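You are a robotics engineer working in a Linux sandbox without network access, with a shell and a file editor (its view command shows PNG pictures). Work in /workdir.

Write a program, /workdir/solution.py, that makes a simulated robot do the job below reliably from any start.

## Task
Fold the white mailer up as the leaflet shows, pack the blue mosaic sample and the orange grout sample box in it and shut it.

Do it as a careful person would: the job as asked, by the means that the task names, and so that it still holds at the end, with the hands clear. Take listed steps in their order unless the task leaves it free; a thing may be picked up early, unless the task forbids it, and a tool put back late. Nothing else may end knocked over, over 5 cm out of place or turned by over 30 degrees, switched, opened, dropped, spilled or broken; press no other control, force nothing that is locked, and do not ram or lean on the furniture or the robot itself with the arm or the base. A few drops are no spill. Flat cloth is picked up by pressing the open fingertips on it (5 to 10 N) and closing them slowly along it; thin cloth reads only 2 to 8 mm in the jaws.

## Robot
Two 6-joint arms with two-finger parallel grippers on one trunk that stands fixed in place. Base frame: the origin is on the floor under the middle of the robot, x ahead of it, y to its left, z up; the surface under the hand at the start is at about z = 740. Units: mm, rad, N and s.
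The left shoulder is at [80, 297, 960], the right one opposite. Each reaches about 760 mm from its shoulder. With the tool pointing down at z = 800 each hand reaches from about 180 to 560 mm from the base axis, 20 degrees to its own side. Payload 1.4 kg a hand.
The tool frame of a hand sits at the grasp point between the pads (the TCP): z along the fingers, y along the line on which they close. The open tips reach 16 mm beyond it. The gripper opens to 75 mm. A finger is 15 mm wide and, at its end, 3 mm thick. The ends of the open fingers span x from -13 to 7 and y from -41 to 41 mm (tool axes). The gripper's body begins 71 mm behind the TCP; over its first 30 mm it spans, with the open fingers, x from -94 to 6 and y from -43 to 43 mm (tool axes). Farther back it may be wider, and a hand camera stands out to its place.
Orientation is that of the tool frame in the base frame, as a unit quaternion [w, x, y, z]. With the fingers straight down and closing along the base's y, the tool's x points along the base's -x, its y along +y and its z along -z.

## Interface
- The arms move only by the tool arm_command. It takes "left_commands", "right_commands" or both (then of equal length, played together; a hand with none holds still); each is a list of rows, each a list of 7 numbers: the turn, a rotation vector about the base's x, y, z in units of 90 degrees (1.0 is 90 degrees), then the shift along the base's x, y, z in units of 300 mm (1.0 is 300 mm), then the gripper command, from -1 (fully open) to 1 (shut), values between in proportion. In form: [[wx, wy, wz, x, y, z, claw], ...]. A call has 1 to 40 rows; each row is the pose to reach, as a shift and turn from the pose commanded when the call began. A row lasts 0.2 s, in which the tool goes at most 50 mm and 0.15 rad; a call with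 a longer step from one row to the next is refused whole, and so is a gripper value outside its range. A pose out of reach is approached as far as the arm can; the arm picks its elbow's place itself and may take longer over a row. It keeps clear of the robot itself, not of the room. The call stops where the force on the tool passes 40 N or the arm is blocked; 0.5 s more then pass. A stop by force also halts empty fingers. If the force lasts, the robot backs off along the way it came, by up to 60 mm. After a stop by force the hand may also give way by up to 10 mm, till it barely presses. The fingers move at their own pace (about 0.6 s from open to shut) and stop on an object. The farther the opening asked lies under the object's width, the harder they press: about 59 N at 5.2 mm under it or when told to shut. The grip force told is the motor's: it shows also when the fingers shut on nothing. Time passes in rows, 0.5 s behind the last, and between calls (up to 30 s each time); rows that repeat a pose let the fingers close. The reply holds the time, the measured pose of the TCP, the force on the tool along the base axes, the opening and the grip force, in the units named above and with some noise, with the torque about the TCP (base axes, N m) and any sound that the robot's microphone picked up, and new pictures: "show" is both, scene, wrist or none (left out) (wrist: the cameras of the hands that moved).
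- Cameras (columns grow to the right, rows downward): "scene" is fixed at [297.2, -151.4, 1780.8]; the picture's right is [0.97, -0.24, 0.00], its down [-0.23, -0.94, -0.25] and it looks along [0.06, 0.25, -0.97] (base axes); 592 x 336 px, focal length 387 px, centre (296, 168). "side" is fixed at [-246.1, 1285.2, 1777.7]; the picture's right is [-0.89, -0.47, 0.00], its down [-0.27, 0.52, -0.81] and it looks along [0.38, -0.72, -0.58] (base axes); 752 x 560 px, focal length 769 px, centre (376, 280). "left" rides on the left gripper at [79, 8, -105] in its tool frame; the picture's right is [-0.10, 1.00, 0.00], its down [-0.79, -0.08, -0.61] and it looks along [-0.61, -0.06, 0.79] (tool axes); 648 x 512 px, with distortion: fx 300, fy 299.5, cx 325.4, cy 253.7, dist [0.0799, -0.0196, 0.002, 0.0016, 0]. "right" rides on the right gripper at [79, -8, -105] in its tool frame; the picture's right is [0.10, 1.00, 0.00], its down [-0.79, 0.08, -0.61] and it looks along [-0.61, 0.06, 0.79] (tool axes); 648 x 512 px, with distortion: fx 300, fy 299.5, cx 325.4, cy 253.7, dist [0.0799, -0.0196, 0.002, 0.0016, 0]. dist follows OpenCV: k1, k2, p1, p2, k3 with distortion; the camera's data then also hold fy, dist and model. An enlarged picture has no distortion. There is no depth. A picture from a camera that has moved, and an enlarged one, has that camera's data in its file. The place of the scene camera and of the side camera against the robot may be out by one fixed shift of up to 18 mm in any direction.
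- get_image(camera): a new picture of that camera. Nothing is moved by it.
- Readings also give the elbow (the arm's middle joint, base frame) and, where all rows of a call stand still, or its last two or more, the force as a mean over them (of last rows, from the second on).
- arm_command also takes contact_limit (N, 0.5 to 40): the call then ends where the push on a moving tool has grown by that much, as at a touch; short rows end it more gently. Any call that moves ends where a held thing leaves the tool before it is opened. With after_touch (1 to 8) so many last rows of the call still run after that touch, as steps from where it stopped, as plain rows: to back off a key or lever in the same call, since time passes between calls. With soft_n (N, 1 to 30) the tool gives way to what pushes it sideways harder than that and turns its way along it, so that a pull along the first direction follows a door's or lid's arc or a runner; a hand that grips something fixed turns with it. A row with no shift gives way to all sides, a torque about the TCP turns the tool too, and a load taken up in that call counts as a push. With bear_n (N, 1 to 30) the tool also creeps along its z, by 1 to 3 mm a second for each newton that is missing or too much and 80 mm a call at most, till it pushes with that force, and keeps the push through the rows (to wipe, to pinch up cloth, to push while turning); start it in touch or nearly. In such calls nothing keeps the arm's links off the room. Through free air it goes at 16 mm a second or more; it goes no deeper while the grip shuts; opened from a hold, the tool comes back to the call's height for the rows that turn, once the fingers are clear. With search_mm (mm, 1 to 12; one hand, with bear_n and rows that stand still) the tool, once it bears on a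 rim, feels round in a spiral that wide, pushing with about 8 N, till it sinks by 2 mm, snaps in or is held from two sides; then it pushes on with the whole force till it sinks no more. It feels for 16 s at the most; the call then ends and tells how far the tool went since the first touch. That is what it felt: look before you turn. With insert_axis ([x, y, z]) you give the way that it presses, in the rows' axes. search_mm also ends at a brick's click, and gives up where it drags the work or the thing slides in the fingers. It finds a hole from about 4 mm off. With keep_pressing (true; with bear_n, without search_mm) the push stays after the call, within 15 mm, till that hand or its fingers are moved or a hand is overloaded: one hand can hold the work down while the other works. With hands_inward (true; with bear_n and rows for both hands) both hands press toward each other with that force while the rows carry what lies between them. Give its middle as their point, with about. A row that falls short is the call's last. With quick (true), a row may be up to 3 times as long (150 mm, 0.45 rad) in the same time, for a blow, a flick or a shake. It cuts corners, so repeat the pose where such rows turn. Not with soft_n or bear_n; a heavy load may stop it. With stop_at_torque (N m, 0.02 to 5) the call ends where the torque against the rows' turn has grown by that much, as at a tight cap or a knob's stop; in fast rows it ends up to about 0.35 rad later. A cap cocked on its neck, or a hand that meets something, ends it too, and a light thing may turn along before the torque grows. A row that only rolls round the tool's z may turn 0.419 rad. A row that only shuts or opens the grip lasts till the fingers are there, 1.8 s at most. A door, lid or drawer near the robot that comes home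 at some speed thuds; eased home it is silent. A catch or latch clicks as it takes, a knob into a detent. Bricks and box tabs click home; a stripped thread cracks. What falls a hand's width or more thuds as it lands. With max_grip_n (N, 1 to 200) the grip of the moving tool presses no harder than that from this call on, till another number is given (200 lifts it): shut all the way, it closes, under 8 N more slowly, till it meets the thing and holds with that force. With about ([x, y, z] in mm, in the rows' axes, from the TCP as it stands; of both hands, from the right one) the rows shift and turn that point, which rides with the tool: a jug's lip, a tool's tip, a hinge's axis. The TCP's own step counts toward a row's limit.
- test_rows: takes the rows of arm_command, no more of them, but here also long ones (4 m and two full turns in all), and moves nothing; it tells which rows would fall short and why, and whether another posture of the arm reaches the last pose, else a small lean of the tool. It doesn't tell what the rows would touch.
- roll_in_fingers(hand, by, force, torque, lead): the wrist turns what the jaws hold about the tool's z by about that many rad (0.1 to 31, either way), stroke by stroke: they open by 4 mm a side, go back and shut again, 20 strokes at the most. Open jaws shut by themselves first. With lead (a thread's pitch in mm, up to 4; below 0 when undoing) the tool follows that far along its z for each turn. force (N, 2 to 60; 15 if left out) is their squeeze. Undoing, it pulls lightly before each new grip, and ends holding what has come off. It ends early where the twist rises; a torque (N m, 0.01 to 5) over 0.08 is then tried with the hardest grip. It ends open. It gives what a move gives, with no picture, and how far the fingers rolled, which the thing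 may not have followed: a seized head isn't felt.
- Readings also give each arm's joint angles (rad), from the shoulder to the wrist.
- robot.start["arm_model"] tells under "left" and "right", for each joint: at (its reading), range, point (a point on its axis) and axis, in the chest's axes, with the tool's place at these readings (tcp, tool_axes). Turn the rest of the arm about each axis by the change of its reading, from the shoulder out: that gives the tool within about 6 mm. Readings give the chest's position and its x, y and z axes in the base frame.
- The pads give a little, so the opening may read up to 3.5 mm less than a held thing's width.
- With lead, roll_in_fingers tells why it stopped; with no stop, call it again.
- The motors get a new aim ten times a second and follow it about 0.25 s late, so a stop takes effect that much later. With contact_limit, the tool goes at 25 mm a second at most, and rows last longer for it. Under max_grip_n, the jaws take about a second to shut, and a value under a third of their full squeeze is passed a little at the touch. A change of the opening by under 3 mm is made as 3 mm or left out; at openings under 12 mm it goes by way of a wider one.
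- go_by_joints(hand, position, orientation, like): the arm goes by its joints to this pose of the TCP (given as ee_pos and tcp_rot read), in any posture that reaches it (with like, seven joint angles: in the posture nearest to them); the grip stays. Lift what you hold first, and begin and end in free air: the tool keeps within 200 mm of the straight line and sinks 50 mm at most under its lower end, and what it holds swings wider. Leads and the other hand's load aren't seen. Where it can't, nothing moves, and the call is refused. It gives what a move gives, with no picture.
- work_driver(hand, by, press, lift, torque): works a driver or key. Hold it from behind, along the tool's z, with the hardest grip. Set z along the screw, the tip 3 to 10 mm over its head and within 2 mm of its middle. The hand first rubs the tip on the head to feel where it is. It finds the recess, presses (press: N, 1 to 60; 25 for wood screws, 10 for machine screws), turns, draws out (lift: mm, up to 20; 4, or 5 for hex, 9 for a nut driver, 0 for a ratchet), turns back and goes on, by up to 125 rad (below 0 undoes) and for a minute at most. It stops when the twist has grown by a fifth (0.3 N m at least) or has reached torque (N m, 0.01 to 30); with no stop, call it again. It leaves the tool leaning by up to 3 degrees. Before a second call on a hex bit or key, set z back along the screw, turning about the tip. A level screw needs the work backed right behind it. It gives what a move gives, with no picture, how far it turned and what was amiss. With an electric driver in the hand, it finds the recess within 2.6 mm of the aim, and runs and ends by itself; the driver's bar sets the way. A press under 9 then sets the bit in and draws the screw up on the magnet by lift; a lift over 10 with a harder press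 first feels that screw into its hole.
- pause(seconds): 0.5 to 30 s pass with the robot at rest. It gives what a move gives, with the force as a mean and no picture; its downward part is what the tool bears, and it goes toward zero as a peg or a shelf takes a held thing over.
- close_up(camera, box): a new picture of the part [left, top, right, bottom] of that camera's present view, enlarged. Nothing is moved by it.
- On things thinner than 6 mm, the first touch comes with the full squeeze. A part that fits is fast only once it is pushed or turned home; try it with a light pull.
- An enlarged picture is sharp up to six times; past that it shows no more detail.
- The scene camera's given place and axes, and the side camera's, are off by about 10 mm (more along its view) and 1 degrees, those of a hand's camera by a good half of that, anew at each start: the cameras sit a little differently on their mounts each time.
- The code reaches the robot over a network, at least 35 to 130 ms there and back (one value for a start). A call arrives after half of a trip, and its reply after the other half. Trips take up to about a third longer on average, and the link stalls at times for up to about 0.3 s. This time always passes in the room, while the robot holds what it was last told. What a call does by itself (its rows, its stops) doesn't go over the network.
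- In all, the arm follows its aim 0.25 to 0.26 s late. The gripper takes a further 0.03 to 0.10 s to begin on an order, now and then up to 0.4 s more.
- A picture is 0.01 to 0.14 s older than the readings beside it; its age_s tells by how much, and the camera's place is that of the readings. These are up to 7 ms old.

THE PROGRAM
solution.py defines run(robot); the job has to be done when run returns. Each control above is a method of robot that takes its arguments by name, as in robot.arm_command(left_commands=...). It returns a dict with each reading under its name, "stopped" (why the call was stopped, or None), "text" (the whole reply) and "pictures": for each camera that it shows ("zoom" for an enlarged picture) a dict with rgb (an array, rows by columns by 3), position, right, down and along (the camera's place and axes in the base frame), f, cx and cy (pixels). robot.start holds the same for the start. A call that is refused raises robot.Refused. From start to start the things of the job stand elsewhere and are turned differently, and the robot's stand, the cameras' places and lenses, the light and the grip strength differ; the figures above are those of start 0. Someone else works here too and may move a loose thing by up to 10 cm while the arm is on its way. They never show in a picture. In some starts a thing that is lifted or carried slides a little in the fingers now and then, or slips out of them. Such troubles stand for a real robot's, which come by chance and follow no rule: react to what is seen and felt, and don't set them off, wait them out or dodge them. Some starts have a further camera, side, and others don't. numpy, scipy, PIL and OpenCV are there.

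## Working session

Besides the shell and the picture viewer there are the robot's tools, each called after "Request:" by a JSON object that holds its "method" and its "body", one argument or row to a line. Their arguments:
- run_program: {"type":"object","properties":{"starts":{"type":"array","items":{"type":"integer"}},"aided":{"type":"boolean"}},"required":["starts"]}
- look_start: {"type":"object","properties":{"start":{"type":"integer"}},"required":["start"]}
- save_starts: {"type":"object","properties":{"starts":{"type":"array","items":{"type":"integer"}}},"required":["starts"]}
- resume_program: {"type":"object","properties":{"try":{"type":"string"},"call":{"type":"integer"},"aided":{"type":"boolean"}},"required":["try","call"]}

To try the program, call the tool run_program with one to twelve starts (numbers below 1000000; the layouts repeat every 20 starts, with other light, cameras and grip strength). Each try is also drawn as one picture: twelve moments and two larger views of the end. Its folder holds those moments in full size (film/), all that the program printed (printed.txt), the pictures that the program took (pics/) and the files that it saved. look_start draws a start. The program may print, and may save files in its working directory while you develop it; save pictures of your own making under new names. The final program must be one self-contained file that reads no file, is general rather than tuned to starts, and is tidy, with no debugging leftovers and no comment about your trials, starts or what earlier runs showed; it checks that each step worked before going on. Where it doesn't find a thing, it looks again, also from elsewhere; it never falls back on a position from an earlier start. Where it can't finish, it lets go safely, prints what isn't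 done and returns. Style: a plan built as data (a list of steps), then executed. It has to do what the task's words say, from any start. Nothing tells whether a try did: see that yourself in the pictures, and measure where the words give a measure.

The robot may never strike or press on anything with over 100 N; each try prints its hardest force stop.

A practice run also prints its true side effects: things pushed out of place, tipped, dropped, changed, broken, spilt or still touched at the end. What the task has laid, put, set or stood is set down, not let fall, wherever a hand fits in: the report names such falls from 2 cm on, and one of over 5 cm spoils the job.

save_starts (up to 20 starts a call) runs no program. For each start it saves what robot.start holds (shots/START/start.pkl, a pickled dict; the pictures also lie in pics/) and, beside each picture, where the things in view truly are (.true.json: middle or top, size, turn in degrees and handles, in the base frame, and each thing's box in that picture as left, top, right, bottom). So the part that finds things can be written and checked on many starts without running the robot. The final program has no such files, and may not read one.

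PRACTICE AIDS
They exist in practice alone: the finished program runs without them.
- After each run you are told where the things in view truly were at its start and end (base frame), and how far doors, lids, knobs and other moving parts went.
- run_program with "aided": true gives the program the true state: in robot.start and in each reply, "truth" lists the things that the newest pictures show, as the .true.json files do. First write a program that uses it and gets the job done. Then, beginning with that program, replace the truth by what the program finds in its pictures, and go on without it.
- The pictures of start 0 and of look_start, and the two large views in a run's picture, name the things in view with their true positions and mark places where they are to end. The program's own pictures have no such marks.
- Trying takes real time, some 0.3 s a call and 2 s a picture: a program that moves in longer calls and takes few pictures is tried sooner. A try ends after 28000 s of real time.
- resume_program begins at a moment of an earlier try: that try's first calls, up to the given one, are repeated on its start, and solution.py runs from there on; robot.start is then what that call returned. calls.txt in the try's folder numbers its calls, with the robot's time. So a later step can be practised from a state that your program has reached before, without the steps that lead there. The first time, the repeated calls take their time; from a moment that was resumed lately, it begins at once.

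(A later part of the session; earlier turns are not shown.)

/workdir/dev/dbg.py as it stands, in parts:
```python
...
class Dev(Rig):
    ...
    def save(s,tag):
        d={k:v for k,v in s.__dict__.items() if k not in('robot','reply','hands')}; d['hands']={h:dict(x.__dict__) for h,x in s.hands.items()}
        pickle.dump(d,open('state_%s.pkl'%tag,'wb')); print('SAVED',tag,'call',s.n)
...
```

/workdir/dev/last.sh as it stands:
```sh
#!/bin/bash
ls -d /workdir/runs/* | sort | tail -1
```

```bash
cd /workdir; cat $(dev/last.sh)/out.txt | head -80
```

```text
False
37  r tip [  1.7 -82.5   6.3] err [ 1.7  2.5 13.8] rot [ 0.6 -0.3 -0.2] F [ 0.1  2.  -5. ] gap 0.0
38  r tip [  2.1 -84.    3.6] err [ 2.1  1.  11.1] rot [ 0.1 -0.7 -0.1] F [  0.5   1.2 -16.7] gap 0.0
True
43  l tip [-132.6   75.4    1.8] err [0. 0. 0.] rot [0. 0. 0.] F [ 0.8  0.5 -5.8] gap 0.0
45  box (array([0., 0., 0.]), 741.0, 0) 
SAVED a call 45
46 [2.5, 0, -6] l tip [-131.    74.7    2.3] err [ 1.6 -0.6  0.4] rot [-0.1 -0.4 -0.1] F [ 1.8 -0.6 -1.9] gap 0.0
47 [2.5, 0, -4] l tip [-131.    75.5    2. ] err [1.5 0.2 0.1] rot [-0.  -0.3  0. ] F [ 1.7 -0.1 -3.6] gap 0.0
48 [2.5, 0, -2] l tip [-131.2   75.5    1.8] err [ 1.4  0.1 -0.1] rot [-0.  -0.2 -0.1] F [ 1.  -1.   0.9] gap 0.0
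49 [2.5, 0, -1] l tip [-131.1   75.2    2. ] err [ 1.5 -0.2  0.2] rot [-0.1 -0.3  0.1] F [ 1.  -1.1  2.2] gap 0.0
50 [3, 0, 0] l tip [-126.9   74.1    2.2] err [ 5.6 -1.2  0.3] rot [-0.4 -1.2  0.2] F [ 0.9 -0.8  2.5] gap 0.0
52 arc3 l tip [-125.8   74.4    5. ] err [ 1.  -0.6 -0.2] rot [-0.2 -0.2 -0.1] F [ 2.2 -0.3  1.6] gap 0.0
53 arc6 l tip [-107.3   65.3   13.6] err [19.3 -9.7  5.2] rot [-1.8 -3.7 -0.1] F [-0.4 -0.5  4.2] gap 0.0
54  box (array([0., 0., 0.]), 741.0, 0) 
55 arc9 l tip [-104.6   64.6   17.6] err [ 21.6 -10.4   5.9] rot [-2.2 -4.5  0.1] F [-0.9 -0.3  4. ] gap 0.0
56 arc12 l tip [-104.7   64.2   20.3] err [ 20.8 -10.8   5.3] rot [-2.  -4.7 -0.2] F [-1.  -0.1  3.4] gap 0.0
57  box (array([0., 0., 0.]), 741.0, 0) 
58 arc18 l tip [-101.2   65.8   27.6] err [22.7 -9.2  6.3] rot [-1.8 -4.7 -0.3] F [-0.5  0.1  1.5] gap 0.0
59 arc24 l tip [-98.2  68.7  33.7] err [23.3 -6.3  6.3] rot [-1.7 -4.7 -0.2] F [-1.4 -0.5  4.2] gap 0.0
60 arc30 l tip [-113.9   76.    29.1] err [ 0.4  1.  -1.7] rot [0.2 0.3 0. ] F [-0.5 -0.2  0.2] gap 0.0
61  box (array([0., 0., 0.]), 741.0, 0) 
62 arc40 l tip [-106.2   75.9   39.7] err [2.3 0.9 0.5] rot [-0.2 -0.3  0.2] F [-0.9 -0.6  3.5] gap 0.0
63 arc50 l tip [-99.8  74.7  47. ] err [ 1.5 -0.3  0.7] rot [-0.2 -0.5  0. ] F [-0.7 -0.2  2. ] gap 0.0
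64 arc60 l tip [-93.7  75.6  49.9] err [-0.7  0.6 -2.1] rot [-0.1  0.3  0.3] F [-0.5 -0.   0.7] gap 0.0
65  box (array([0., 0., 0.]), 741.0, 0) 
66 arc70 l tip [-83.2  77.3  55.4] err [ 0.7  2.3 -1. ] rot [0.5 0.  0.2] F [-0.3  0.1 -0.1] gap 0.0
67 arc80 l tip [-73.4  77.3  57.2] err [ 0.7  2.3 -1.7] rot [-0.1  0.3  0.2] F [-0.7 -0.4  1.5] gap 0.0
68 arc90 l tip [-64.9  76.1  58.7] err [-0.9  1.1 -1.2] rot [ 0.2 -0.   0. ] F [-0.2  0.4 -0.4] gap 0.0
69  box (array([0., 0., 0.]), 741.0, 0) 
70 arc100 l tip [-55.3  75.3  57.1] err [-1.4  0.3 -1.8] rot [0.1 0.2 0.2] F [-0.2  0.2 -1.1] gap 0.0
71 arc110 l tip [-45.3  75.3  54. ] err [-1.2  0.3 -2.4] rot [0.1 0.3 0.1] F [-0.1  0.1 -1. ] gap 0.0
72 arc120 l tip [-34.7  74.4  50.4] err [ 0.3 -0.6 -1.7] rot [-0.1  0.1 -0. ] F [ 0.5  0.2 -1.8] gap 0.0
73  box (array([0., 0., 0.]), 741.0, 0) 
75  box (array([0., 0., 0.]), 741.0, 0) 
77  box (array([0., 0., 0.]), 741.0, 0) 
```

```bash
cd /workdir; ls; ls dev runs; wc -l dev/*.py
```

```text
__pycache__
dev
pics
runs
shots
solution.py
start0
summ.py
dev:
an1.py
an2.py
an3.py
an4.py
an5.py
an6.py
base.py
cal.pkl
calib.py
core.py
dbg.py
e1.py
e2.py
e3.py
e4.py
kin.py
last.sh
mk.sh
mont.py
rig.py
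vis.py
vis0.py

runs:
002_start0
003_start0
004_start3
005_start3
005_start9
006_start3
007_start3
008_start3
009_start3
010_start3
   24 dev/an1.py
   25 dev/an2.py
   37 dev/an3.py
   24 dev/an4.py
   36 dev/an5.py
   13 dev/an6.py
  104 dev/base.py
  123 dev/calib.py
  123 dev/core.py
   82 dev/dbg.py
   22 dev/e1.py
   23 dev/e2.py
   26 dev/e3.py
   20 dev/e4.py
   24 dev/kin.py
   12 dev/mont.py
  207 dev/rig.py
   28 dev/vis.py
   45 dev/vis0.py
  998 total
```

```bash
cd /workdir/dev; cat core.py vis.py rig.py
```

```text
import math
import numpy as np
import cv2
from scipy.ndimage import map_coordinates
from scipy.optimize import least_squares
from scipy.spatial.transform import Rotation

# ---------------------------------------------------------------- geometry

def vec(*a):
    return np.array(a, float)


def unit(v):
    v = np.asarray(v, float)
    return v / np.linalg.norm(v)


def cross(a, b):
    return vec(a[1] * b[2] - a[2] * b[1], a[2] * b[0] - a[0] * b[2], a[0] * b[1] - a[1] * b[0])


def rot(w):
    return cv2.Rodrigues(np.asarray(w, float))[0]


def rotvec(R):
    return Rotation.from_matrix(R).as_rotvec()


def rx(deg):
    return rot([math.radians(deg), 0, 0])


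def ry(deg):
    return rot([0, math.radians(deg), 0])


def rz(deg):
    return rot([0, 0, math.radians(deg)])


def sind(deg):
    return math.sin(math.radians(deg))


def cosd(deg):
    return math.cos(math.radians(deg))


def frame(z, x):
    """Tool axes with the fingers along z and the camera's side toward x."""
    z = unit(z)
    x = unit(np.asarray(x, float) - z * np.dot(x, z))
    return np.column_stack([x, cross(z, x), z])


# ---------------------------------------------------------------- the arms

TIP = 16.0
SHOULDER = {"left": vec(60, 300, 960), "right": vec(60, -300, 960)}
Q_MIN = vec(-2.58, -1.535, 0.40, -1.535, -1.535, -2.059)
Q_MAX = vec(2.58, 2.059, 3.054, 1.535, 1.535, 2.059)
FLANGE = np.array([[0, 0, 1.0], [0, 1, 0], [-1, 0, 0]])
STIFFNESS = vec(80, 80, 80, 10, 10, 10)
DEAD_BAND = vec(0.0045, 0.014, 0.011, 0.009, 0.009, 0.007)
SAG = vec(0, -0.003, 0, -0.002, -0.001, 0)


def chain(side, q):
    """Fingertip, tool axes, and each joint's point and axis."""
    R = rot([0, 0, q[0]])
    across = R[:, 1]
    shoulder = SHOULDER[side] + 20 * R[:, 0]
    elbow = shoulder + R @ rot([0, q[1], 0]) @ vec(0, 0, 264)
    wrist = elbow + R @ rot([0, q[1] + q[2] - math.pi / 2, 0]) @ vec(245, 0, 60)
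    R = R @ rot([0, q[1] + q[2] + q[3] - math.pi / 2, 0])
    centre, yaw_axis = wrist + 74 * R[:, 0], R[:, 2]
    R = R @ rot([0, 0, q[4]]) @ rot([q[5], 0, 0]) @ FLANGE
    points = np.array([SHOULDER[side], shoulder, elbow, wrist, centre, centre])
    axes = np.array([vec(0, 0, 1), across, across, across, yaw_axis, R[:, 2]])
    return centre + R @ vec(44, 0, 166.3 + TIP), R, points, axes


def solve(side, tip, R):
    """Joint angles that put the fingertip there, or None."""
    w = tip - R @ vec(44, 0, 166.3 + TIP) - SHOULDER[side]
    q1 = math.atan2(w[1], w[0])
    local = rot([0, 0, -q1]) @ R
    q5 = math.asin(np.clip(local[1, 2], -1, 1))
    pitch = math.atan2(-local[2, 2], local[0, 2])
    r, h = math.hypot(w[0], w[1]) - 20 - 74 * math.cos(pitch), w[2] + 74 * math.sin(pitch)
    fore = math.hypot(245, 60)
    c = (r * r + h * h - 264 ** 2 - fore ** 2) / (2 * 264 * fore)
    if abs(c) > 1:
        return None
    bend = math.acos(c)
    q2 = math.atan2(r, h) - math.atan2(fore * math.sin(bend), 264 + fore * math.cos(bend))
    q3 = bend + math.atan2(60, 245)
    q4 = (pitch - q2 - q3 + 1.5 * math.pi) % (2 * math.pi) - math.pi
    roll = (rot([0, pitch, 0]) @ rot([0, 0, q5])).T @ local @ FLANGE.T
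    return vec(q1, q2, q3, q4, q5, math.atan2(roll[2, 1], roll[1, 1]))


def slack(q):
    """How far (rad) a posture is from the nearest joint limit."""
    return -9.0 if q is None else min((q - Q_MIN).min(), (Q_MAX - q).min())


def jacobian(side, q):
    tip, _, points, axes = chain(side, q)
    return np.vstack([np.cross(axes, tip - points).T, axes.T])


def gravity_torque(side, q):
    tip, R, P, A = chain(side, q)
    centres = np.array([(P[1] + P[2]) / 2, (P[2] + P[3]) / 2, (P[3] + P[4]) / 2, P[4], tip + R @ vec(-40, 0, -100)])
    weights = vec(1.47, 0.98, 0.47, 0.4, 0.72) * 9.81e-3
    torque = np.zeros(6)
    for j in range(1, 6):
        arm = weights[j - 1:] @ (centres[j - 1:] - P[j])
        torque[j] = arm[0] * A[j][1] - arm[1] * A[j][0]
    return torque


# ---------------------------------------------------------------- cameras

def axes_of(pic):
    return Rotation.from_matrix(np.column_stack([pic["right"], pic["down"], pic["along"]])).as_matrix()


def project(pic, Q):
    """Pixels of points given in the camera's frame."""
    z = np.maximum(Q[..., 2], 1e-3)
    x, y = Q[..., 0] / z, Q[..., 1] / z
    if "dist" in pic:
        k1, k2, p1, p2, k3 = pic["dist"]
        r2 = np.minimum(x * x + y * y, 2.5)
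        d = 1 + k1 * r2 + k2 * r2 ** 2 + k3 * r2 ** 3
        x, y = x * d + 2 * p1 * x * y + p2 * (r2 + 2 * x * x), y * d + p1 * (r2 + 2 * y * y) + 2 * p2 * x * y
    return np.stack([pic["cx"] + pic["f"] * x, pic["cy"] + pic.get("fy", pic["f"]) * y], -1)


def rays(pic, uv):
    K = np.array([[pic["f"], 0, pic["cx"]], [0, pic.get("fy", pic["f"]), pic["cy"]], [0, 0, 1.0]])
    xy = cv2.undistortPoints(np.asarray(uv, float).reshape(-1, 1, 2), K, np.array(pic.get("dist", [0] * 5), float))
    return np.column_stack([xy.reshape(-1, 2), np.ones(len(xy))])


def sample(image, uv, order=1):
    return map_coordinates(image, [uv[..., 1] - 0.5, uv[..., 0] - 0.5], order=order, mode="nearest")


# ---------------------------------------------------------------- the hands

TABLE = 740.0
SHUT, OPEN = 1.0, -1.0
ERROR_PRIOR = vec(*[0] * 12, 0.6e-3, 1e-3, 10e-3, 3e-3, 0, 0, 0, 0, -0.006)
ERROR_SIGMA = vec(0.02, 0.02, 0.02, 0.05, 0.05, 0.06, 6, 6, 6, 0.008, 0.008, 0.008,
                  0.5e-3, 1e-3, 3e-3, 3e-3, 2, 2, 1.5, 0.003, 0.003)
PLAY = vec(0.0025, 0.0006, 0, 0, 0.0012, 0.001)


def claw_for(gap):
    return 1 - 2 * gap / 75


def rows_between(side, q0, q1):
    """How many rows a straight way in the joints needs."""
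    fastest = 0
    poses = [chain(side, q0 + (q1 - q0) * t)[:2] for t in np.linspace(0, 1, 9 if np.abs(q1 - q0).max() > 0.1 else 2)]
    for (p0, R0), (p1, R1) in zip(poses, poses[1:]):
        shift = np.linalg.norm(p1 - p0 - TIP * (R1 - R0)[:, 2])
        fastest = max(fastest, shift / 44, np.linalg.norm(rotvec(R1 @ R0.T)) / 0.135)
    return max(1, math.ceil(fastest * (len(poses) - 1)))


class Hand:
    """One arm: its readings, what it was last told, and how its readings err."""

    def __init__(self, side, start):
        self.side = side
        self.error = ERROR_PRIOR.copy()
        self.read(start)
        self.aim = self.q.copy()
        self.way = np.zeros(6)
        self.claw = float(np.clip(claw_for(self.gap), -1, 1))
        self.push = np.zeros(3)
        self.goal = self.pose()
        pic, (tip, R, _, _) = start["pictures"][side], chain(side, self.q)
        self.mount = R.T @ (pic["position"] - tip), R.T @ axes_of(pic)

    def read(self, reply):
        j, s = reply[self.side + "_joint angles"], (-1 if self.side == "left" else 1)
        q = vec(s * j[0], j[1], j[3], j[4], -s * (j[5] - math.pi / 2), s * j[6])
        self.q = q
        self.gap = reply[self.side + "_finger_gap"]
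        self.grip = reply[self.side + "_grip_force"]
        self.force = np.array(reply[self.side + "_ft_force"], float)

    def drift(self, q, error):
        return error[:6] + vec(0, *error[12:16], 0) * gravity_torque(self.side, q)

    def model(self, q, lean, error):
        """True fingertip pose for these motor angles."""
        tip, R, _, _ = chain(self.side, q + self.drift(q, error) - PLAY * lean)
        tilt, foot = rot([*error[19:21], 0]), SHOULDER[self.side]
        return foot + error[16:19] + tilt @ (tip - foot), tilt @ R

    def lean(self):
        return np.tanh((self.aim - self.q) / 0.003)

    def pose(self):
        return self.model(self.q, self.lean(), self.error)

    def felt(self):
        """The force with which the fingertip pushes, as the joints' lag shows it."""
        A = jacobian(self.side, self.q)[:3].T / 1000 / (STIFFNESS * DEAD_BAND)[:, None]
        return np.linalg.solve(A.T @ A + 0.01 * np.eye(3), A.T @ ((self.aim - self.q - SAG) / DEAD_BAND))

    def lens(self, error):
        return self.mount[0] + error[6:9], rot(error[9:12]) @ self.mount[1]

    def camera(self):
        (tip, R), (p, C) = self.pose(), self.lens(self.error)
        return tip + R @ p, R @ C

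    def posture(self, tip, R):
        """Motor angles for a true fingertip pose, or None."""
        tilt, foot = rot([*self.error[19:21], 0]), SHOULDER[self.side]
        q = solve(self.side, foot + tilt.T @ (tip - foot - self.error[16:19]), tilt.T @ R)
        return None if q is None else q - self.drift(q, self.error)


class Trouble(Exception):
    pass


class Rig:
    """Both hands, moved along true fingertip paths in spite of soft, sticky joints."""

    def __init__(self, robot):
        self.robot = robot
        self.reply = robot.start
        self.hands = {side: Hand(side, robot.start) for side in SHOULDER}
        self.views = {k: v for k, v in robot.start["pictures"].items() if k not in SHOULDER}

    def call(self, name, **args):
        self.reply = getattr(self.robot, name)(**args)
        if "left_ee_pos" in self.reply:
            for hand in self.hands.values():
                hand.read(self.reply)
        return self.reply

    def send(self, aims, **options):
        """Plays lists of (joint aim, claw), one list for each moving hand."""
        count = max(len(a) for a in aims.values())
        aims = {s: a + [a[-1]] * (count - len(a)) for s, a in aims.items()}
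        steps = {s: [] for s in aims}
        last = {s: self.hands[s].aim for s in aims}
        for k in range(count):
            parts = max(rows_between(s, last[s], a[k][0]) for s, a in aims.items())
            for s, a in aims.items():
                steps[s] += [(last[s] + (a[k][0] - last[s]) * (i + 1) / parts, a[k][1]) for i in range(parts)]
                last[s] = a[k][0]
        total = len(next(iter(steps.values())))
        for first in range(0, total, 40):
            args = {}
            for s, a in steps.items():
                p0, R0, _, _ = chain(s, self.hands[s].aim)
                rows = []
                for q, claw in a[first:first + 40]:
                    p, R, _, _ = chain(s, q)
                    shift = p - p0 - TIP * (R - R0)[:, 2]
                    rows.append([*map(float, rotvec(R @ R0.T) / (math.pi / 2)), *map(float, shift / 300), float(claw)])
                args[s + "_commands"] = rows
            if first + 40 >= total:
                args.update(options)
            reply = self.call("arm_command", **args)
            halted = reply["stopped"] or "short" in reply["text"]
            for s, a in steps.items():
                hand = self.hands[s]
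                hand.aim, hand.claw = a[first:first + 40][-1]
                if halted:
                    hand.aim = hand.q.copy()
                    hand.goal, hand.push = hand.pose(), np.zeros(3)
            if halted:
                raise Trouble("the arm was stopped: " + str(reply["stopped"] or reply["text"]))

    def aims_along(self, side, stops, step=30.0, turn=7.0):
        """Joint aims through stops (tip, axes, claw, push); None keeps the last value."""
        hand = self.hands[side]
        (tip0, R0), claw, push0 = hand.goal, hand.claw, hand.push
        q0, out = hand.q, []
        for stop in stops:
            tip, R, new_claw, push = [a if a is not None else b for a, b in zip([*stop, None, None, None], (tip0, R0, claw, push0))]
            claw, push, w = new_claw, np.asarray(push, float), rotvec(R @ R0.T)
            n = max(1, math.ceil(np.linalg.norm(tip - tip0) / step), math.ceil(math.degrees(np.linalg.norm(w)) / turn),
                    math.ceil(np.linalg.norm(push - push0) / 4))
            for t in np.arange(1, n + 1) / n:
                q = hand.posture(tip0 + t * (tip - tip0), rot(t * w) @ R0)
                if slack(q) < 0:
                    raise Trouble("the %s hand cannot reach %s" % (side, np.round(tip)))
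                hand.way = np.clip(hand.way + (q - q0) / 0.0015, -1, 1)
                load = jacobian(side, q)[:3].T @ (push0 + t * (push - push0)) / 1000
                out.append((np.clip(q + SAG + (DEAD_BAND + PLAY) * hand.way + load / STIFFNESS, Q_MIN, Q_MAX), claw))
                q0 = q
            tip0, R0, push0 = tip, R, push
        hand.goal, hand.push = (tip0, R0), push0
        return out

    def move(self, paths, step=30.0, turn=7.0, rest=1, **options):
        aims = {s: self.aims_along(s, stops, step, turn) for s, stops in paths.items()}
        self.send({s: a + [a[-1]] * rest for s, a in aims.items()}, **options)

    def swing(self, postures, claw=None, **options):
        """Goes by the joints, in free air."""
        aims = {}
        for s, q in postures.items():
            hand = self.hands[s]
            hand.way = np.clip((q - hand.q) / 0.0015, -1, 1)
            aims[s] = [(q + SAG + DEAD_BAND * hand.way, hand.claw if claw is None else claw)] * 3
            hand.goal, hand.push = hand.model(q, hand.way, hand.error), np.zeros(3)
        self.send(aims, **options)

    def settle(self, *sides, within=1.2, tries=3):
        """Trims the aim of free hands till their tips stand at the goal."""
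        for _ in range(tries):
            aims = {}
            for s in sides:
                hand = self.hands[s]
                if np.linalg.norm(hand.pose()[0] - hand.goal[0]) < within:
                    continue
                miss = hand.posture(*hand.goal) - hand.posture(*hand.pose())
                way = np.sign(miss) * (np.abs(miss) * np.linalg.norm(jacobian(s, hand.q)[:3], axis=0) > 0.4)
                lead = way * np.maximum(way * (hand.aim - hand.q), 0.8 * DEAD_BAND + way * SAG)
                hand.way = np.where(way == 0, hand.way, way)
                aims[s] = [(np.clip(np.where(way == 0, hand.aim, hand.q + miss + lead), Q_MIN, Q_MAX), hand.claw)] * 2
            if not aims:
                return
            self.send(aims)

    def anchor(self, side):
        """Takes the place where the hand stands as its goal."""
        hand = self.hands[side]
        hand.goal, hand.way = hand.pose(), np.zeros(6)

    def touch(self, side, way, far, force=5.0, step=1.5):
        """Feels along way till the tip meets something; returns whether it did."""
        hand = self.hands[side]
        start, R = hand.goal
        for k in range(1, int(far / step) + 1):
            before = hand.pose()[0]
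            self.move({side: [(start + way * step * k, R)]}, rest=0)
            if k > 1 and hand.felt() @ way > force and (hand.pose()[0] - before) @ way < 0.5 * step:
                self.anchor(side)
                return True
        return False
```

```bash
cd /workdir/dev; cat calib.py dbg.py e4.py mk.sh
```

```text
# ---------------------------------------------------------------- the flat blank as a calibration target

OUTLINE = [
    [(-126.7, 11), (-126.7, 100)], [(-124.5, 100), (-122.5, 135)], [(-122, 135), (-110, 159.5), (-70, 159.5)],
    [(-65.5, 160), (-65.5, 166.5)], [(-61.7, 168), (-58.2, 233.6), (-46, 233.6)], [(-21, 233.6), (21, 233.6)],
    [(46, 233.6), (58.2, 233.6), (61.7, 168)], [(65.5, 166.5), (65.5, 160)],
    [(70, 159.6), (110.2, 159.6), (122.5, 135)], [(123, 135), (125, 100)],
    [(131, 97.5), (135.2, 109.5), (147.5, 122.6), (165.8, 136.3), (183, 146), (227.5, 146), (245, 92)],
    [(254, 87.5), (290, 87.5)], [(309.5, 67), (309.5, 0)],
    [(46.8, 99), (20.5, 99), (20.5, 94.6), (46.8, 94.6), (46.8, 99)],
    [(-20.5, 99), (-46.8, 99), (-46.8, 94.6), (-20.5, 94.6), (-20.5, 99)]]
APEXES = np.array([[5.5, -38.7, -0.5], [5.5, 38.7, -0.5]])


def outline_points():
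    points, normals = [], []
    for line in OUTLINE:
        for a, b in zip(np.array(line, float), np.array(line[1:], float)):
            length = np.linalg.norm(b - a)
            t = (b - a) / length
            for s in np.arange(1.5, length - 1.2, 3):
                for m in (1, -1):
                    points.append([a[0] + s * t[0], m * (a[1] + s * t[1]), 3])
                    normals.append([-t[1], m * t[0], 0])
    return np.array(points), np.array(normals)


def fit_blank(pic, p, C, reaches=(34, 24, 14, 8, 4, 3)):
    """Refines a camera's pose (p, C) in the blank's frame; returns it with the count of matched edge points."""
    P, N = outline_points()
    blue = cv2.GaussianBlur(pic["rgb"][..., 2].astype(np.float32), (0, 0), 0.7)
    dark = (cv2.GaussianBlur(pic["rgb"].max(2), (0, 0), 1.5) < 60).astype(np.uint8)
    dark = cv2.dilate(cv2.morphologyEx(dark, cv2.MORPH_OPEN, np.ones((9, 9))), np.ones((11, 11)))
    size = vec(*blue.shape[::-1])
    index = np.arange(len(P))
    for reach in reaches:
        uv = project(pic, (P - p) @ C)
        along = project(pic, (P + np.cross(N, [0, 0, 0.5]) - p) @ C) - uv
        n = along[:, ::-1] * [1, -1] / (np.linalg.norm(along, axis=1)[:, None] + 1e-9)
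        n *= np.sign(((project(pic, (P + 0.5 * N - p) @ C) - uv) * n).sum(1))[:, None]
        s = np.arange(-reach - 1, reach + 1.01, 0.5)
        line = uv[:, None] + s[None, :, None] * n[:, None]
        profile = sample(blue, line)
        fall = (profile[:, :-2] - profile[:, 2:]) * (1 - sample(dark, line, 0)[:, 1:-1])
        k = np.clip(np.argmax(fall * (1 - 0.5 * (s[1:-1] / reach) ** 2), 1), 1, fall.shape[1] - 2)
        a, b, c = fall[index, k - 1], fall[index, k], fall[index, k + 1]
        found = uv + n * (s[1:-1][k] + 0.5 * np.clip(0.5 * (a - c) / np.minimum(a - 2 * b + c, -1e-3), -1, 1))[:, None]
        seen = ((P - p) @ C[:, 2] > 30) & (uv > 4).all(1) & (uv < size - 4).all(1) & (b > 6)

        def miss(x):
            return ((project(pic, (P - p - x[:3]) @ rot(x[3:] / 200) @ C) - found) * n).sum(1)

        for _ in range(4):
            r = miss(np.zeros(6))
            J = np.column_stack([(miss(e) - r) / 1e-3 for e in np.eye(6) * 1e-3])
            w = seen / (1 + (r / max(0.5, reach / 6)) ** 2) ** 2
            information = J.T @ (J * w[:, None])
            x = -np.linalg.solve(information + 0.01 * np.eye(6), J.T @ (w * r))
            p, C = p + x[:3], rot(x[3:] / 200) @ C
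    good = seen & (np.abs(r) < 1.2)
    return p, C, information, good.sum(), good.sum() / max(seen.sum(), 1)


def find_apexes(pics):
    """Pixels of the two open fingertips, from pictures with changing backgrounds."""
    steady = np.percentile([pic["rgb"][..., 2] for pic in pics], 85, axis=0).astype(np.float32)
    out = []
    for a, b in ((170, 328), (328, 490)):
        part = steady[150:300, a:b]
        level = (np.percentile(part[-25:], 5) + np.median(part[:30])) / 2
        big = cv2.resize(part, None, fx=8, fy=8, interpolation=cv2.INTER_CUBIC)
        _, labels, stats, _ = cv2.connectedComponentsWithStats((big < level).astype(np.uint8))
        v, u = np.nonzero(labels == 1 + np.argmax(stats[1:, 4]))
        out.append((a + (u[v < v.min() + 8].mean() + 0.5) / 8, 150 + v.min() / 8))
    return np.array(out)


def adjust(rig, shots, place):
    """Fits both arms' errors and the blank's place (x, y, heading) to the shots."""
    sides, n = list(shots), len(ERROR_PRIOR)
    apexes = {s: find_apexes([shot["pic"] for shot in shots[s]]) for s in sides if len(shots[s]) >= 3}

    def misfit(x, side):
        hand, error = rig.hands[side], ERROR_PRIOR + x[:n] * ERROR_SIGMA
        origin, B = vec(place[0] + x[n], place[1] + x[n + 1], TABLE), rz(place[2] + x[n + 2] / 4)
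        lens_p, lens_C = hand.lens(error)
        out = [x[:n]]
        for shot in shots[side]:
            tip, R = hand.model(shot["q"], shot["lean"], error)
            E = B.T @ R @ lens_C @ shot["C"].T
            out.append(shot["weight"] @ vec(*(B.T @ (tip + R @ lens_p - origin) - shot["p"]), 200 * E[2, 1], 200 * E[0, 2], 200 * E[1, 0]))
        if side in apexes:
            out.append(3 * (project(shots[side][0]["pic"], (APEXES - lens_p) @ lens_C) - apexes[side]).ravel())
        return np.concatenate(out)

    x = np.concatenate([(rig.hands[s].error - ERROR_PRIOR) / ERROR_SIGMA for s in sides] + [np.zeros(3)])
    for _ in range(4):
        H, g = np.diag([0.0] * (len(x) - 3) + [0.003] * 3), np.zeros(len(x))
        for k, s in enumerate(sides):
            own = np.r_[k * n:k * n + n, len(x) - 3:len(x)]
            r = misfit(x[own], s)
            J = np.column_stack([(misfit(x[own] + e, s) - r) / 1e-3 for e in np.eye(n + 3) * 1e-3])
            w = np.ones(len(r))
            w[n:] = 1 / np.sqrt(1 + (r[n:] / 2) ** 2)
            H[np.ix_(own, own)] += J.T @ (J * w[:, None])
            g[own] += J.T @ (w * r)
        x -= np.linalg.solve(H, g)
    for k, s in enumerate(sides):
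        rig.hands[s].error = ERROR_PRIOR + x[k * n:k * n + n] * ERROR_SIGMA
        rig.hands[s].misfit = np.sqrt(np.mean(misfit(np.r_[x[k * n:k * n + n], x[-3:]], s)[n:] ** 2))
    return place + x[-3:] * [1, 1, 0.25]


def shot_of(hand, pic, place):
    origin, B = vec(place[0], place[1], TABLE), rz(place[2])
    p, C = hand.camera()
    p, C, information, count, share = fit_blank(pic, B.T @ (p - origin), B.T @ C)
    if count < 100 or share < 0.6:
        return None
    spread = np.linalg.inv(information + 1e-4 * np.eye(6)) * 2 + np.diag([0.6] * 3 + [0.4] * 3) ** 2
    return dict(pic=pic, q=hand.q.copy(), lean=hand.lean(), p=p, C=C, weight=np.linalg.cholesky(np.linalg.inv(spread)).T)


import pickle, base64, zlib
np.set_printoptions(precision=1,suppress=True,linewidth=170)
import builtins
def print(*a,**k):
    with open('out.txt','a') as f: builtins.print(*a,file=f)
DOWN=np.diag([-1.,1,-1])
PARK={'left':vec(0.7,0,1.6,1.3,0,0),'right':vec(-0.7,0,1.6,1.3,0,0)}
class Dev(Rig):
    n=0
    def call(s,name,**a):
        r=Rig.call(s,name,**a); s.n+=1
        if name=='arm_command':
            s.log.append({h:(x.q.copy(),x.aim.copy(),x.force.copy(),r[h+'_torque']) for h,x in s.hands.items()})
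            odd=[l for l in r['text'].split('\n') if not l.startswith(('left_','right_','t:','chest','left joints','right joints'))]
            if odd: print('TEXT',s.n,odd)
        return r
    @property
    def O(s): return vec(s.place[0],s.place[1],TABLE)
    @property
    def B(s): return rz(s.place[2])
    def at(s,P,R=None,claw=None,push=None):
        return (None if P is None else s.O+s.B@vec(*P),None if R is None else s.B@R,claw,None if push is None else s.B@vec(*push))
    def tip(s,h): return s.B.T@(s.hands[h].pose()[0]-s.O)
    def go(s,h,*stops,**kw): s.move({h:stops},**kw)
    def rep(s,h,tag=''):
        x=s.hands[h]; p,R=x.pose(); print(s.n,tag,h[0],'tip',s.tip(h),'err',s.B.T@(p-x.goal[0]),'rot',np.degrees(s.B.T@rotvec(R@x.goal[1].T)),'F',s.B.T@x.felt(),'gap',x.gap)
    def zoom(s,cam,P,mm):
        c=s.views[cam]; Q=(s.O+s.B@vec(*P)-c['position'])@axes_of(c); u,v=project(c,Q); H,W=c['shape'][:2]; b=min(H/2,c['f']*mm/Q[2]/2); a=b*W/H
        u=np.clip(u,a,W-a); v=np.clip(v,b,H-b)
        return s.call('close_up',camera=cam,box=[int(u-a),int(v-b),int(u+a),int(v+b)])
    def ang(s,tag='',P=(0,0,30),mm=330,cams=('side',),adopt=False):
        T={}
        for cam in cams: T.update({t['name']:t for t in s.zoom(cam,P,mm).get('truth',[])})
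        m=T.get('white mailer'); o=[]
        for n,t in T.items():
            if 'now' in t and abs(t['now'])>.9: o.append(''.join(w[0] for w in n.split()[2:]).upper()+'=%.0f'%t['now'])
        s.now={''.join(w[0] for w in n.split()[2:]).upper():t['now'] for n,t in T.items() if 'now' in t}
        if m:
            d=vec(*m['centre'][:2],m['yaw']+90)
            if not hasattr(s,'bias'): s.bias=s.place-d
            if adopt: s.place=d+s.bias
        print(s.n,tag,'box',(d+s.bias-s.place,m['centre'][2],m['tilt']) if m else None,' '.join(sorted(o)))
    def save(s,tag):
        d={k:v for k,v in s.__dict__.items() if k not in('robot','reply','hands')}; d['hands']={h:dict(x.__dict__) for h,x in s.hands.items()}
        pickle.dump(d,open('state_%s.pkl'%tag,'wb')); print('SAVED',tag,'call',s.n)
def dev(robot):
    if 'STATE' in globals():
        g=Dev.__new__(Dev); d=pickle.loads(zlib.decompress(base64.b64decode(STATE))); g.__dict__.update(d); g.robot=robot; g.reply=robot.start; g.log=[]
        for h,v in d['hands'].items():
            x=Hand.__new__(Hand); x.__dict__.update(v); g.hands[h]=x
        return g
    g=Dev(robot); g.log=[]
    g.views={k:{**{a:b for a,b in v.items() if a!='rgb'},'shape':v['rgb'].shape} for k,v in g.views.items()}
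    m={t['name']:t for t in robot.start['truth']}['white mailer']; g.place=vec(*m['centre'][:2],m['yaw']+90)
    rng=np.random.default_rng(1); shots={h:[] for h in SHOULDER}
    for h,o in (('left','right'),('right','left')):
        g.swing({o:PARK[o]},OPEN); x=g.hands[h]
        while len(shots[h])<8:
            p=g.O+g.B@vec(rng.uniform(-90,90),rng.uniform(-130,130),rng.uniform(60,120))
            R=rz(np.degrees(np.arctan2(*(p-SHOULDER[h])[1::-1])))@ry(rng.uniform(-40,25))@rx(rng.uniform(-35,35))@rz(rng.uniform(-100,100))@DOWN
            q=x.posture(p,R)
            if slack(q)<0.1: continue
            cam=p+R@vec(79,0,-121); al=R@vec(-0.61,0,0.79)
            if al[2]>-0.65: continue
            hit=g.B.T@(cam+al*(740-cam[2])/al[2]-g.O)
            if abs(hit[1])>150 or not -90<hit[0]<200: continue
            pa=np.array([chain(h,x.q+(q-x.q)*t)[0] for t in np.linspace(0,1,12)])
            if pa[:,2].min()<790 or pa[:,0].max()>600: continue
            g.swing({h:q},OPEN,show='wrist'); sh=shot_of(x,g.reply['pictures'][h],g.place)
            if sh: shots[h].append(sh); g.place=adjust(g,{k:v for k,v in shots.items() if v},g.place)
            else: print('no fit')
        print(h,x.misfit,x.error[:6]*1e3,x.error[6:9],g.place)
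    g.swing({'right':PARK['right']}); g.ang('start'); g.save('cal')
    return g
def run(robot):
    g=dev(robot)
    try: exp(g)
    except Exception as e:
        import traceback; print(traceback.format_exc()[-700:])
    pickle.dump(g.log,open('log.pkl','wb'))
DN=vec(0,0,-1)
def exp(g):
    RR=frame([-0.2,0.6,-1],[-0.3,-1,0])
    RL=frame([0.10,0,-1],[0,1,0])
    g.swing({'left':g.hands['left'].posture(*g.at([-140,75,100],RL)[:2]),'right':g.hands['right'].posture(*g.at([0,-90,100],RR)[:2])},SHUT)
    g.move({'left':[g.at([-133,75,9],RL)],'right':[g.at([0,-85,12],RR)]})
    g.settle('left','right')
    print(g.touch('right',DN,20,4)); g.rep('right'); g.go('right',g.at(None,push=[0,0,-14])); g.rep('right')
    print(g.touch('left',DN,20,4)); g.rep('left'); g.call('get_image',camera='left')
    g.ang(); g.save('a'); z=g.tip('left')[2]
    for F in ([2.5,0,-6],[2.5,0,-4],[2.5,0,-2],[2.5,0,-1],[3,0,0]):
        g.go('left',g.at(None,push=F),step=4,rest=2); g.rep('left',str(F))
    g.call('get_image',camera='left'); x0=g.tip('left')[0]
    if x0>-125: return
    for a in [3,6,9,12,18,24,30]+list(range(40,130,10)):
        r=-64-x0 if a<30 else 58
        g.go('left',g.at([-64-r*cosd(a),75,z+r*sind(a)],push=[3*cosd(a),0,0] if a<30 else [0,0,0]),step=2); g.rep('left','arc%d'%a)
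        if a in (6,12,30,60,90,120): g.ang()
    g.go('left',g.at([-130,75,100]))
    g.ang(); g.call('pause',seconds=10); g.ang()
#!/bin/bash
# mk.sh exp.py [state.pkl]
cd /workdir/dev; cat core.py vis.py rig.py calib.py $EXTRA dbg.py $1 > /workdir/solution.py
if [ -n "$2" ]; then python3 -c "
import sys,base64,zlib,pickle
b=open('$2','rb').read(); print('resume at call',pickle.loads(b)['n'],file=sys.stderr); print('STATE=%r'%base64.b64encode(zlib.compress(b)))" >> /workdir/solution.py; fi
python3 -m py_compile /workdir/solution.py
```

```bash
cd /workdir; cat runs/010_start3/out.txt; ls runs/010_start3 runs/010_start3/pics; ls start0/pics; cat runs/010_start3/printed.txt | tail -20
```

```text
False
37  r tip [  1.7 -82.5   6.3] err [ 1.7  2.5 13.8] rot [ 0.6 -0.3 -0.2] F [ 0.1  2.  -5. ] gap 0.0
38  r tip [  2.1 -84.    3.6] err [ 2.1  1.  11.1] rot [ 0.1 -0.7 -0.1] F [  0.5   1.2 -16.7] gap 0.0
True
43  l tip [-132.6   75.4    1.8] err [0. 0. 0.] rot [0. 0. 0.] F [ 0.8  0.5 -5.8] gap 0.0
45  box (array([0., 0., 0.]), 741.0, 0) 
SAVED a call 45
46 [2.5, 0, -6] l tip [-131.    74.7    2.3] err [ 1.6 -0.6  0.4] rot [-0.1 -0.4 -0.1] F [ 1.8 -0.6 -1.9] gap 0.0
47 [2.5, 0, -4] l tip [-131.    75.5    2. ] err [1.5 0.2 0.1] rot [-0.  -0.3  0. ] F [ 1.7 -0.1 -3.6] gap 0.0
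48 [2.5, 0, -2] l tip [-131.2   75.5    1.8] err [ 1.4  0.1 -0.1] rot [-0.  -0.2 -0.1] F [ 1.  -1.   0.9] gap 0.0
49 [2.5, 0, -1] l tip [-131.1   75.2    2. ] err [ 1.5 -0.2  0.2] rot [-0.1 -0.3  0.1] F [ 1.  -1.1  2.2] gap 0.0
50 [3, 0, 0] l tip [-126.9   74.1    2.2] err [ 5.6 -1.2  0.3] rot [-0.4 -1.2  0.2] F [ 0.9 -0.8  2.5] gap 0.0
52 arc3 l tip [-125.8   74.4    5. ] err [ 1.  -0.6 -0.2] rot [-0.2 -0.2 -0.1] F [ 2.2 -0.3  1.6] gap 0.0
53 arc6 l tip [-107.3   65.3   13.6] err [19.3 -9.7  5.2] rot [-1.8 -3.7 -0.1] F [-0.4 -0.5  4.2] gap 0.0
54  box (array([0., 0., 0.]), 741.0, 0) 
55 arc9 l tip [-104.6   64.6   17.6] err [ 21.6 -10.4   5.9] rot [-2.2 -4.5  0.1] F [-0.9 -0.3  4. ] gap 0.0
56 arc12 l tip [-104.7   64.2   20.3] err [ 20.8 -10.8   5.3] rot [-2.  -4.7 -0.2] F [-1.  -0.1  3.4] gap 0.0
57  box (array([0., 0., 0.]), 741.0, 0) 
58 arc18 l tip [-101.2   65.8   27.6] err [22.7 -9.2  6.3] rot [-1.8 -4.7 -0.3] F [-0.5  0.1  1.5] gap 0.0
59 arc24 l tip [-98.2  68.7  33.7] err [23.3 -6.3  6.3] rot [-1.7 -4.7 -0.2] F [-1.4 -0.5  4.2] gap 0.0
60 arc30 l tip [-113.9   76.    29.1] err [ 0.4  1.  -1.7] rot [0.2 0.3 0. ] F [-0.5 -0.2  0.2] gap 0.0
61  box (array([0., 0., 0.]), 741.0, 0) 
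62 arc40 l tip [-106.2   75.9   39.7] err [2.3 0.9 0.5] rot [-0.2 -0.3  0.2] F [-0.9 -0.6  3.5] gap 0.0
63 arc50 l tip [-99.8  74.7  47. ] err [ 1.5 -0.3  0.7] rot [-0.2 -0.5  0. ] F [-0.7 -0.2  2. ] gap 0.0
64 arc60 l tip [-93.7  75.6  49.9] err [-0.7  0.6 -2.1] rot [-0.1  0.3  0.3] F [-0.5 -0.   0.7] gap 0.0
65  box (array([0., 0., 0.]), 741.0, 0) 
66 arc70 l tip [-83.2  77.3  55.4] err [ 0.7  2.3 -1. ] rot [0.5 0.  0.2] F [-0.3  0.1 -0.1] gap 0.0
67 arc80 l tip [-73.4  77.3  57.2] err [ 0.7  2.3 -1.7] rot [-0.1  0.3  0.2] F [-0.7 -0.4  1.5] gap 0.0
68 arc90 l tip [-64.9  76.1  58.7] err [-0.9  1.1 -1.2] rot [ 0.2 -0.   0. ] F [-0.2  0.4 -0.4] gap 0.0
69  box (array([0., 0., 0.]), 741.0, 0) 
70 arc100 l tip [-55.3  75.3  57.1] err [-1.4  0.3 -1.8] rot [0.1 0.2 0.2] F [-0.2  0.2 -1.1] gap 0.0
71 arc110 l tip [-45.3  75.3  54. ] err [-1.2  0.3 -2.4] rot [0.1 0.3 0.1] F [-0.1  0.1 -1. ] gap 0.0
72 arc120 l tip [-34.7  74.4  50.4] err [ 0.3 -0.6 -1.7] rot [-0.1  0.1 -0. ] F [ 0.5  0.2 -1.8] gap 0.0
73  box (array([0., 0., 0.]), 741.0, 0) 
75  box (array([0., 0., 0.]), 741.0, 0) 
77  box (array([0., 0., 0.]), 741.0, 0) 
runs/010_start3:
calls.txt
film
film.png
log.pkl
out.txt
pics
printed.txt
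solution.py
state_a.pkl

runs/010_start3/pics:
031_zoom.json
031_zoom.png
059_left.json
059_left.png
060_zoom.json
060_zoom.png
067_left.json
067_left.png
071_zoom.json
071_zoom.png
074_zoom.json
074_zoom.png
079_zoom.json
079_zoom.png
084_zoom.json
084_zoom.png
089_zoom.json
089_zoom.png
094_zoom.json
094_zoom.png
096_zoom.json
096_zoom.png
099_zoom.json
099_zoom.png
000_left.json
000_left.png
000_right.json
000_right.png
000_scene.json
000_scene.png
000_side.json
000_side.png
```

View /workdir/start0/pics/000_side.png

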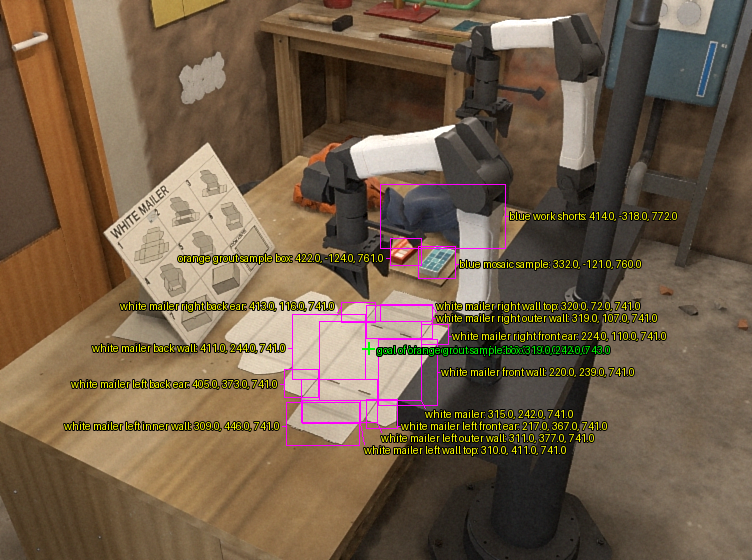

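```bash
cd /workdir; python3 -c "
from PIL import Image
a=[Image.open('runs/010_start3/pics/%s_left.png'%n).crop((200,130,460,330)).resize((780,600),Image.LANCZOS) for n in ('059','067')]
m=Image.new('RGB',(1560,600)); m.paste(a[0],(0,0)); m.paste(a[1],(780,0)); m.save('/tmp/m.png')"
```

```text
(no output)
```

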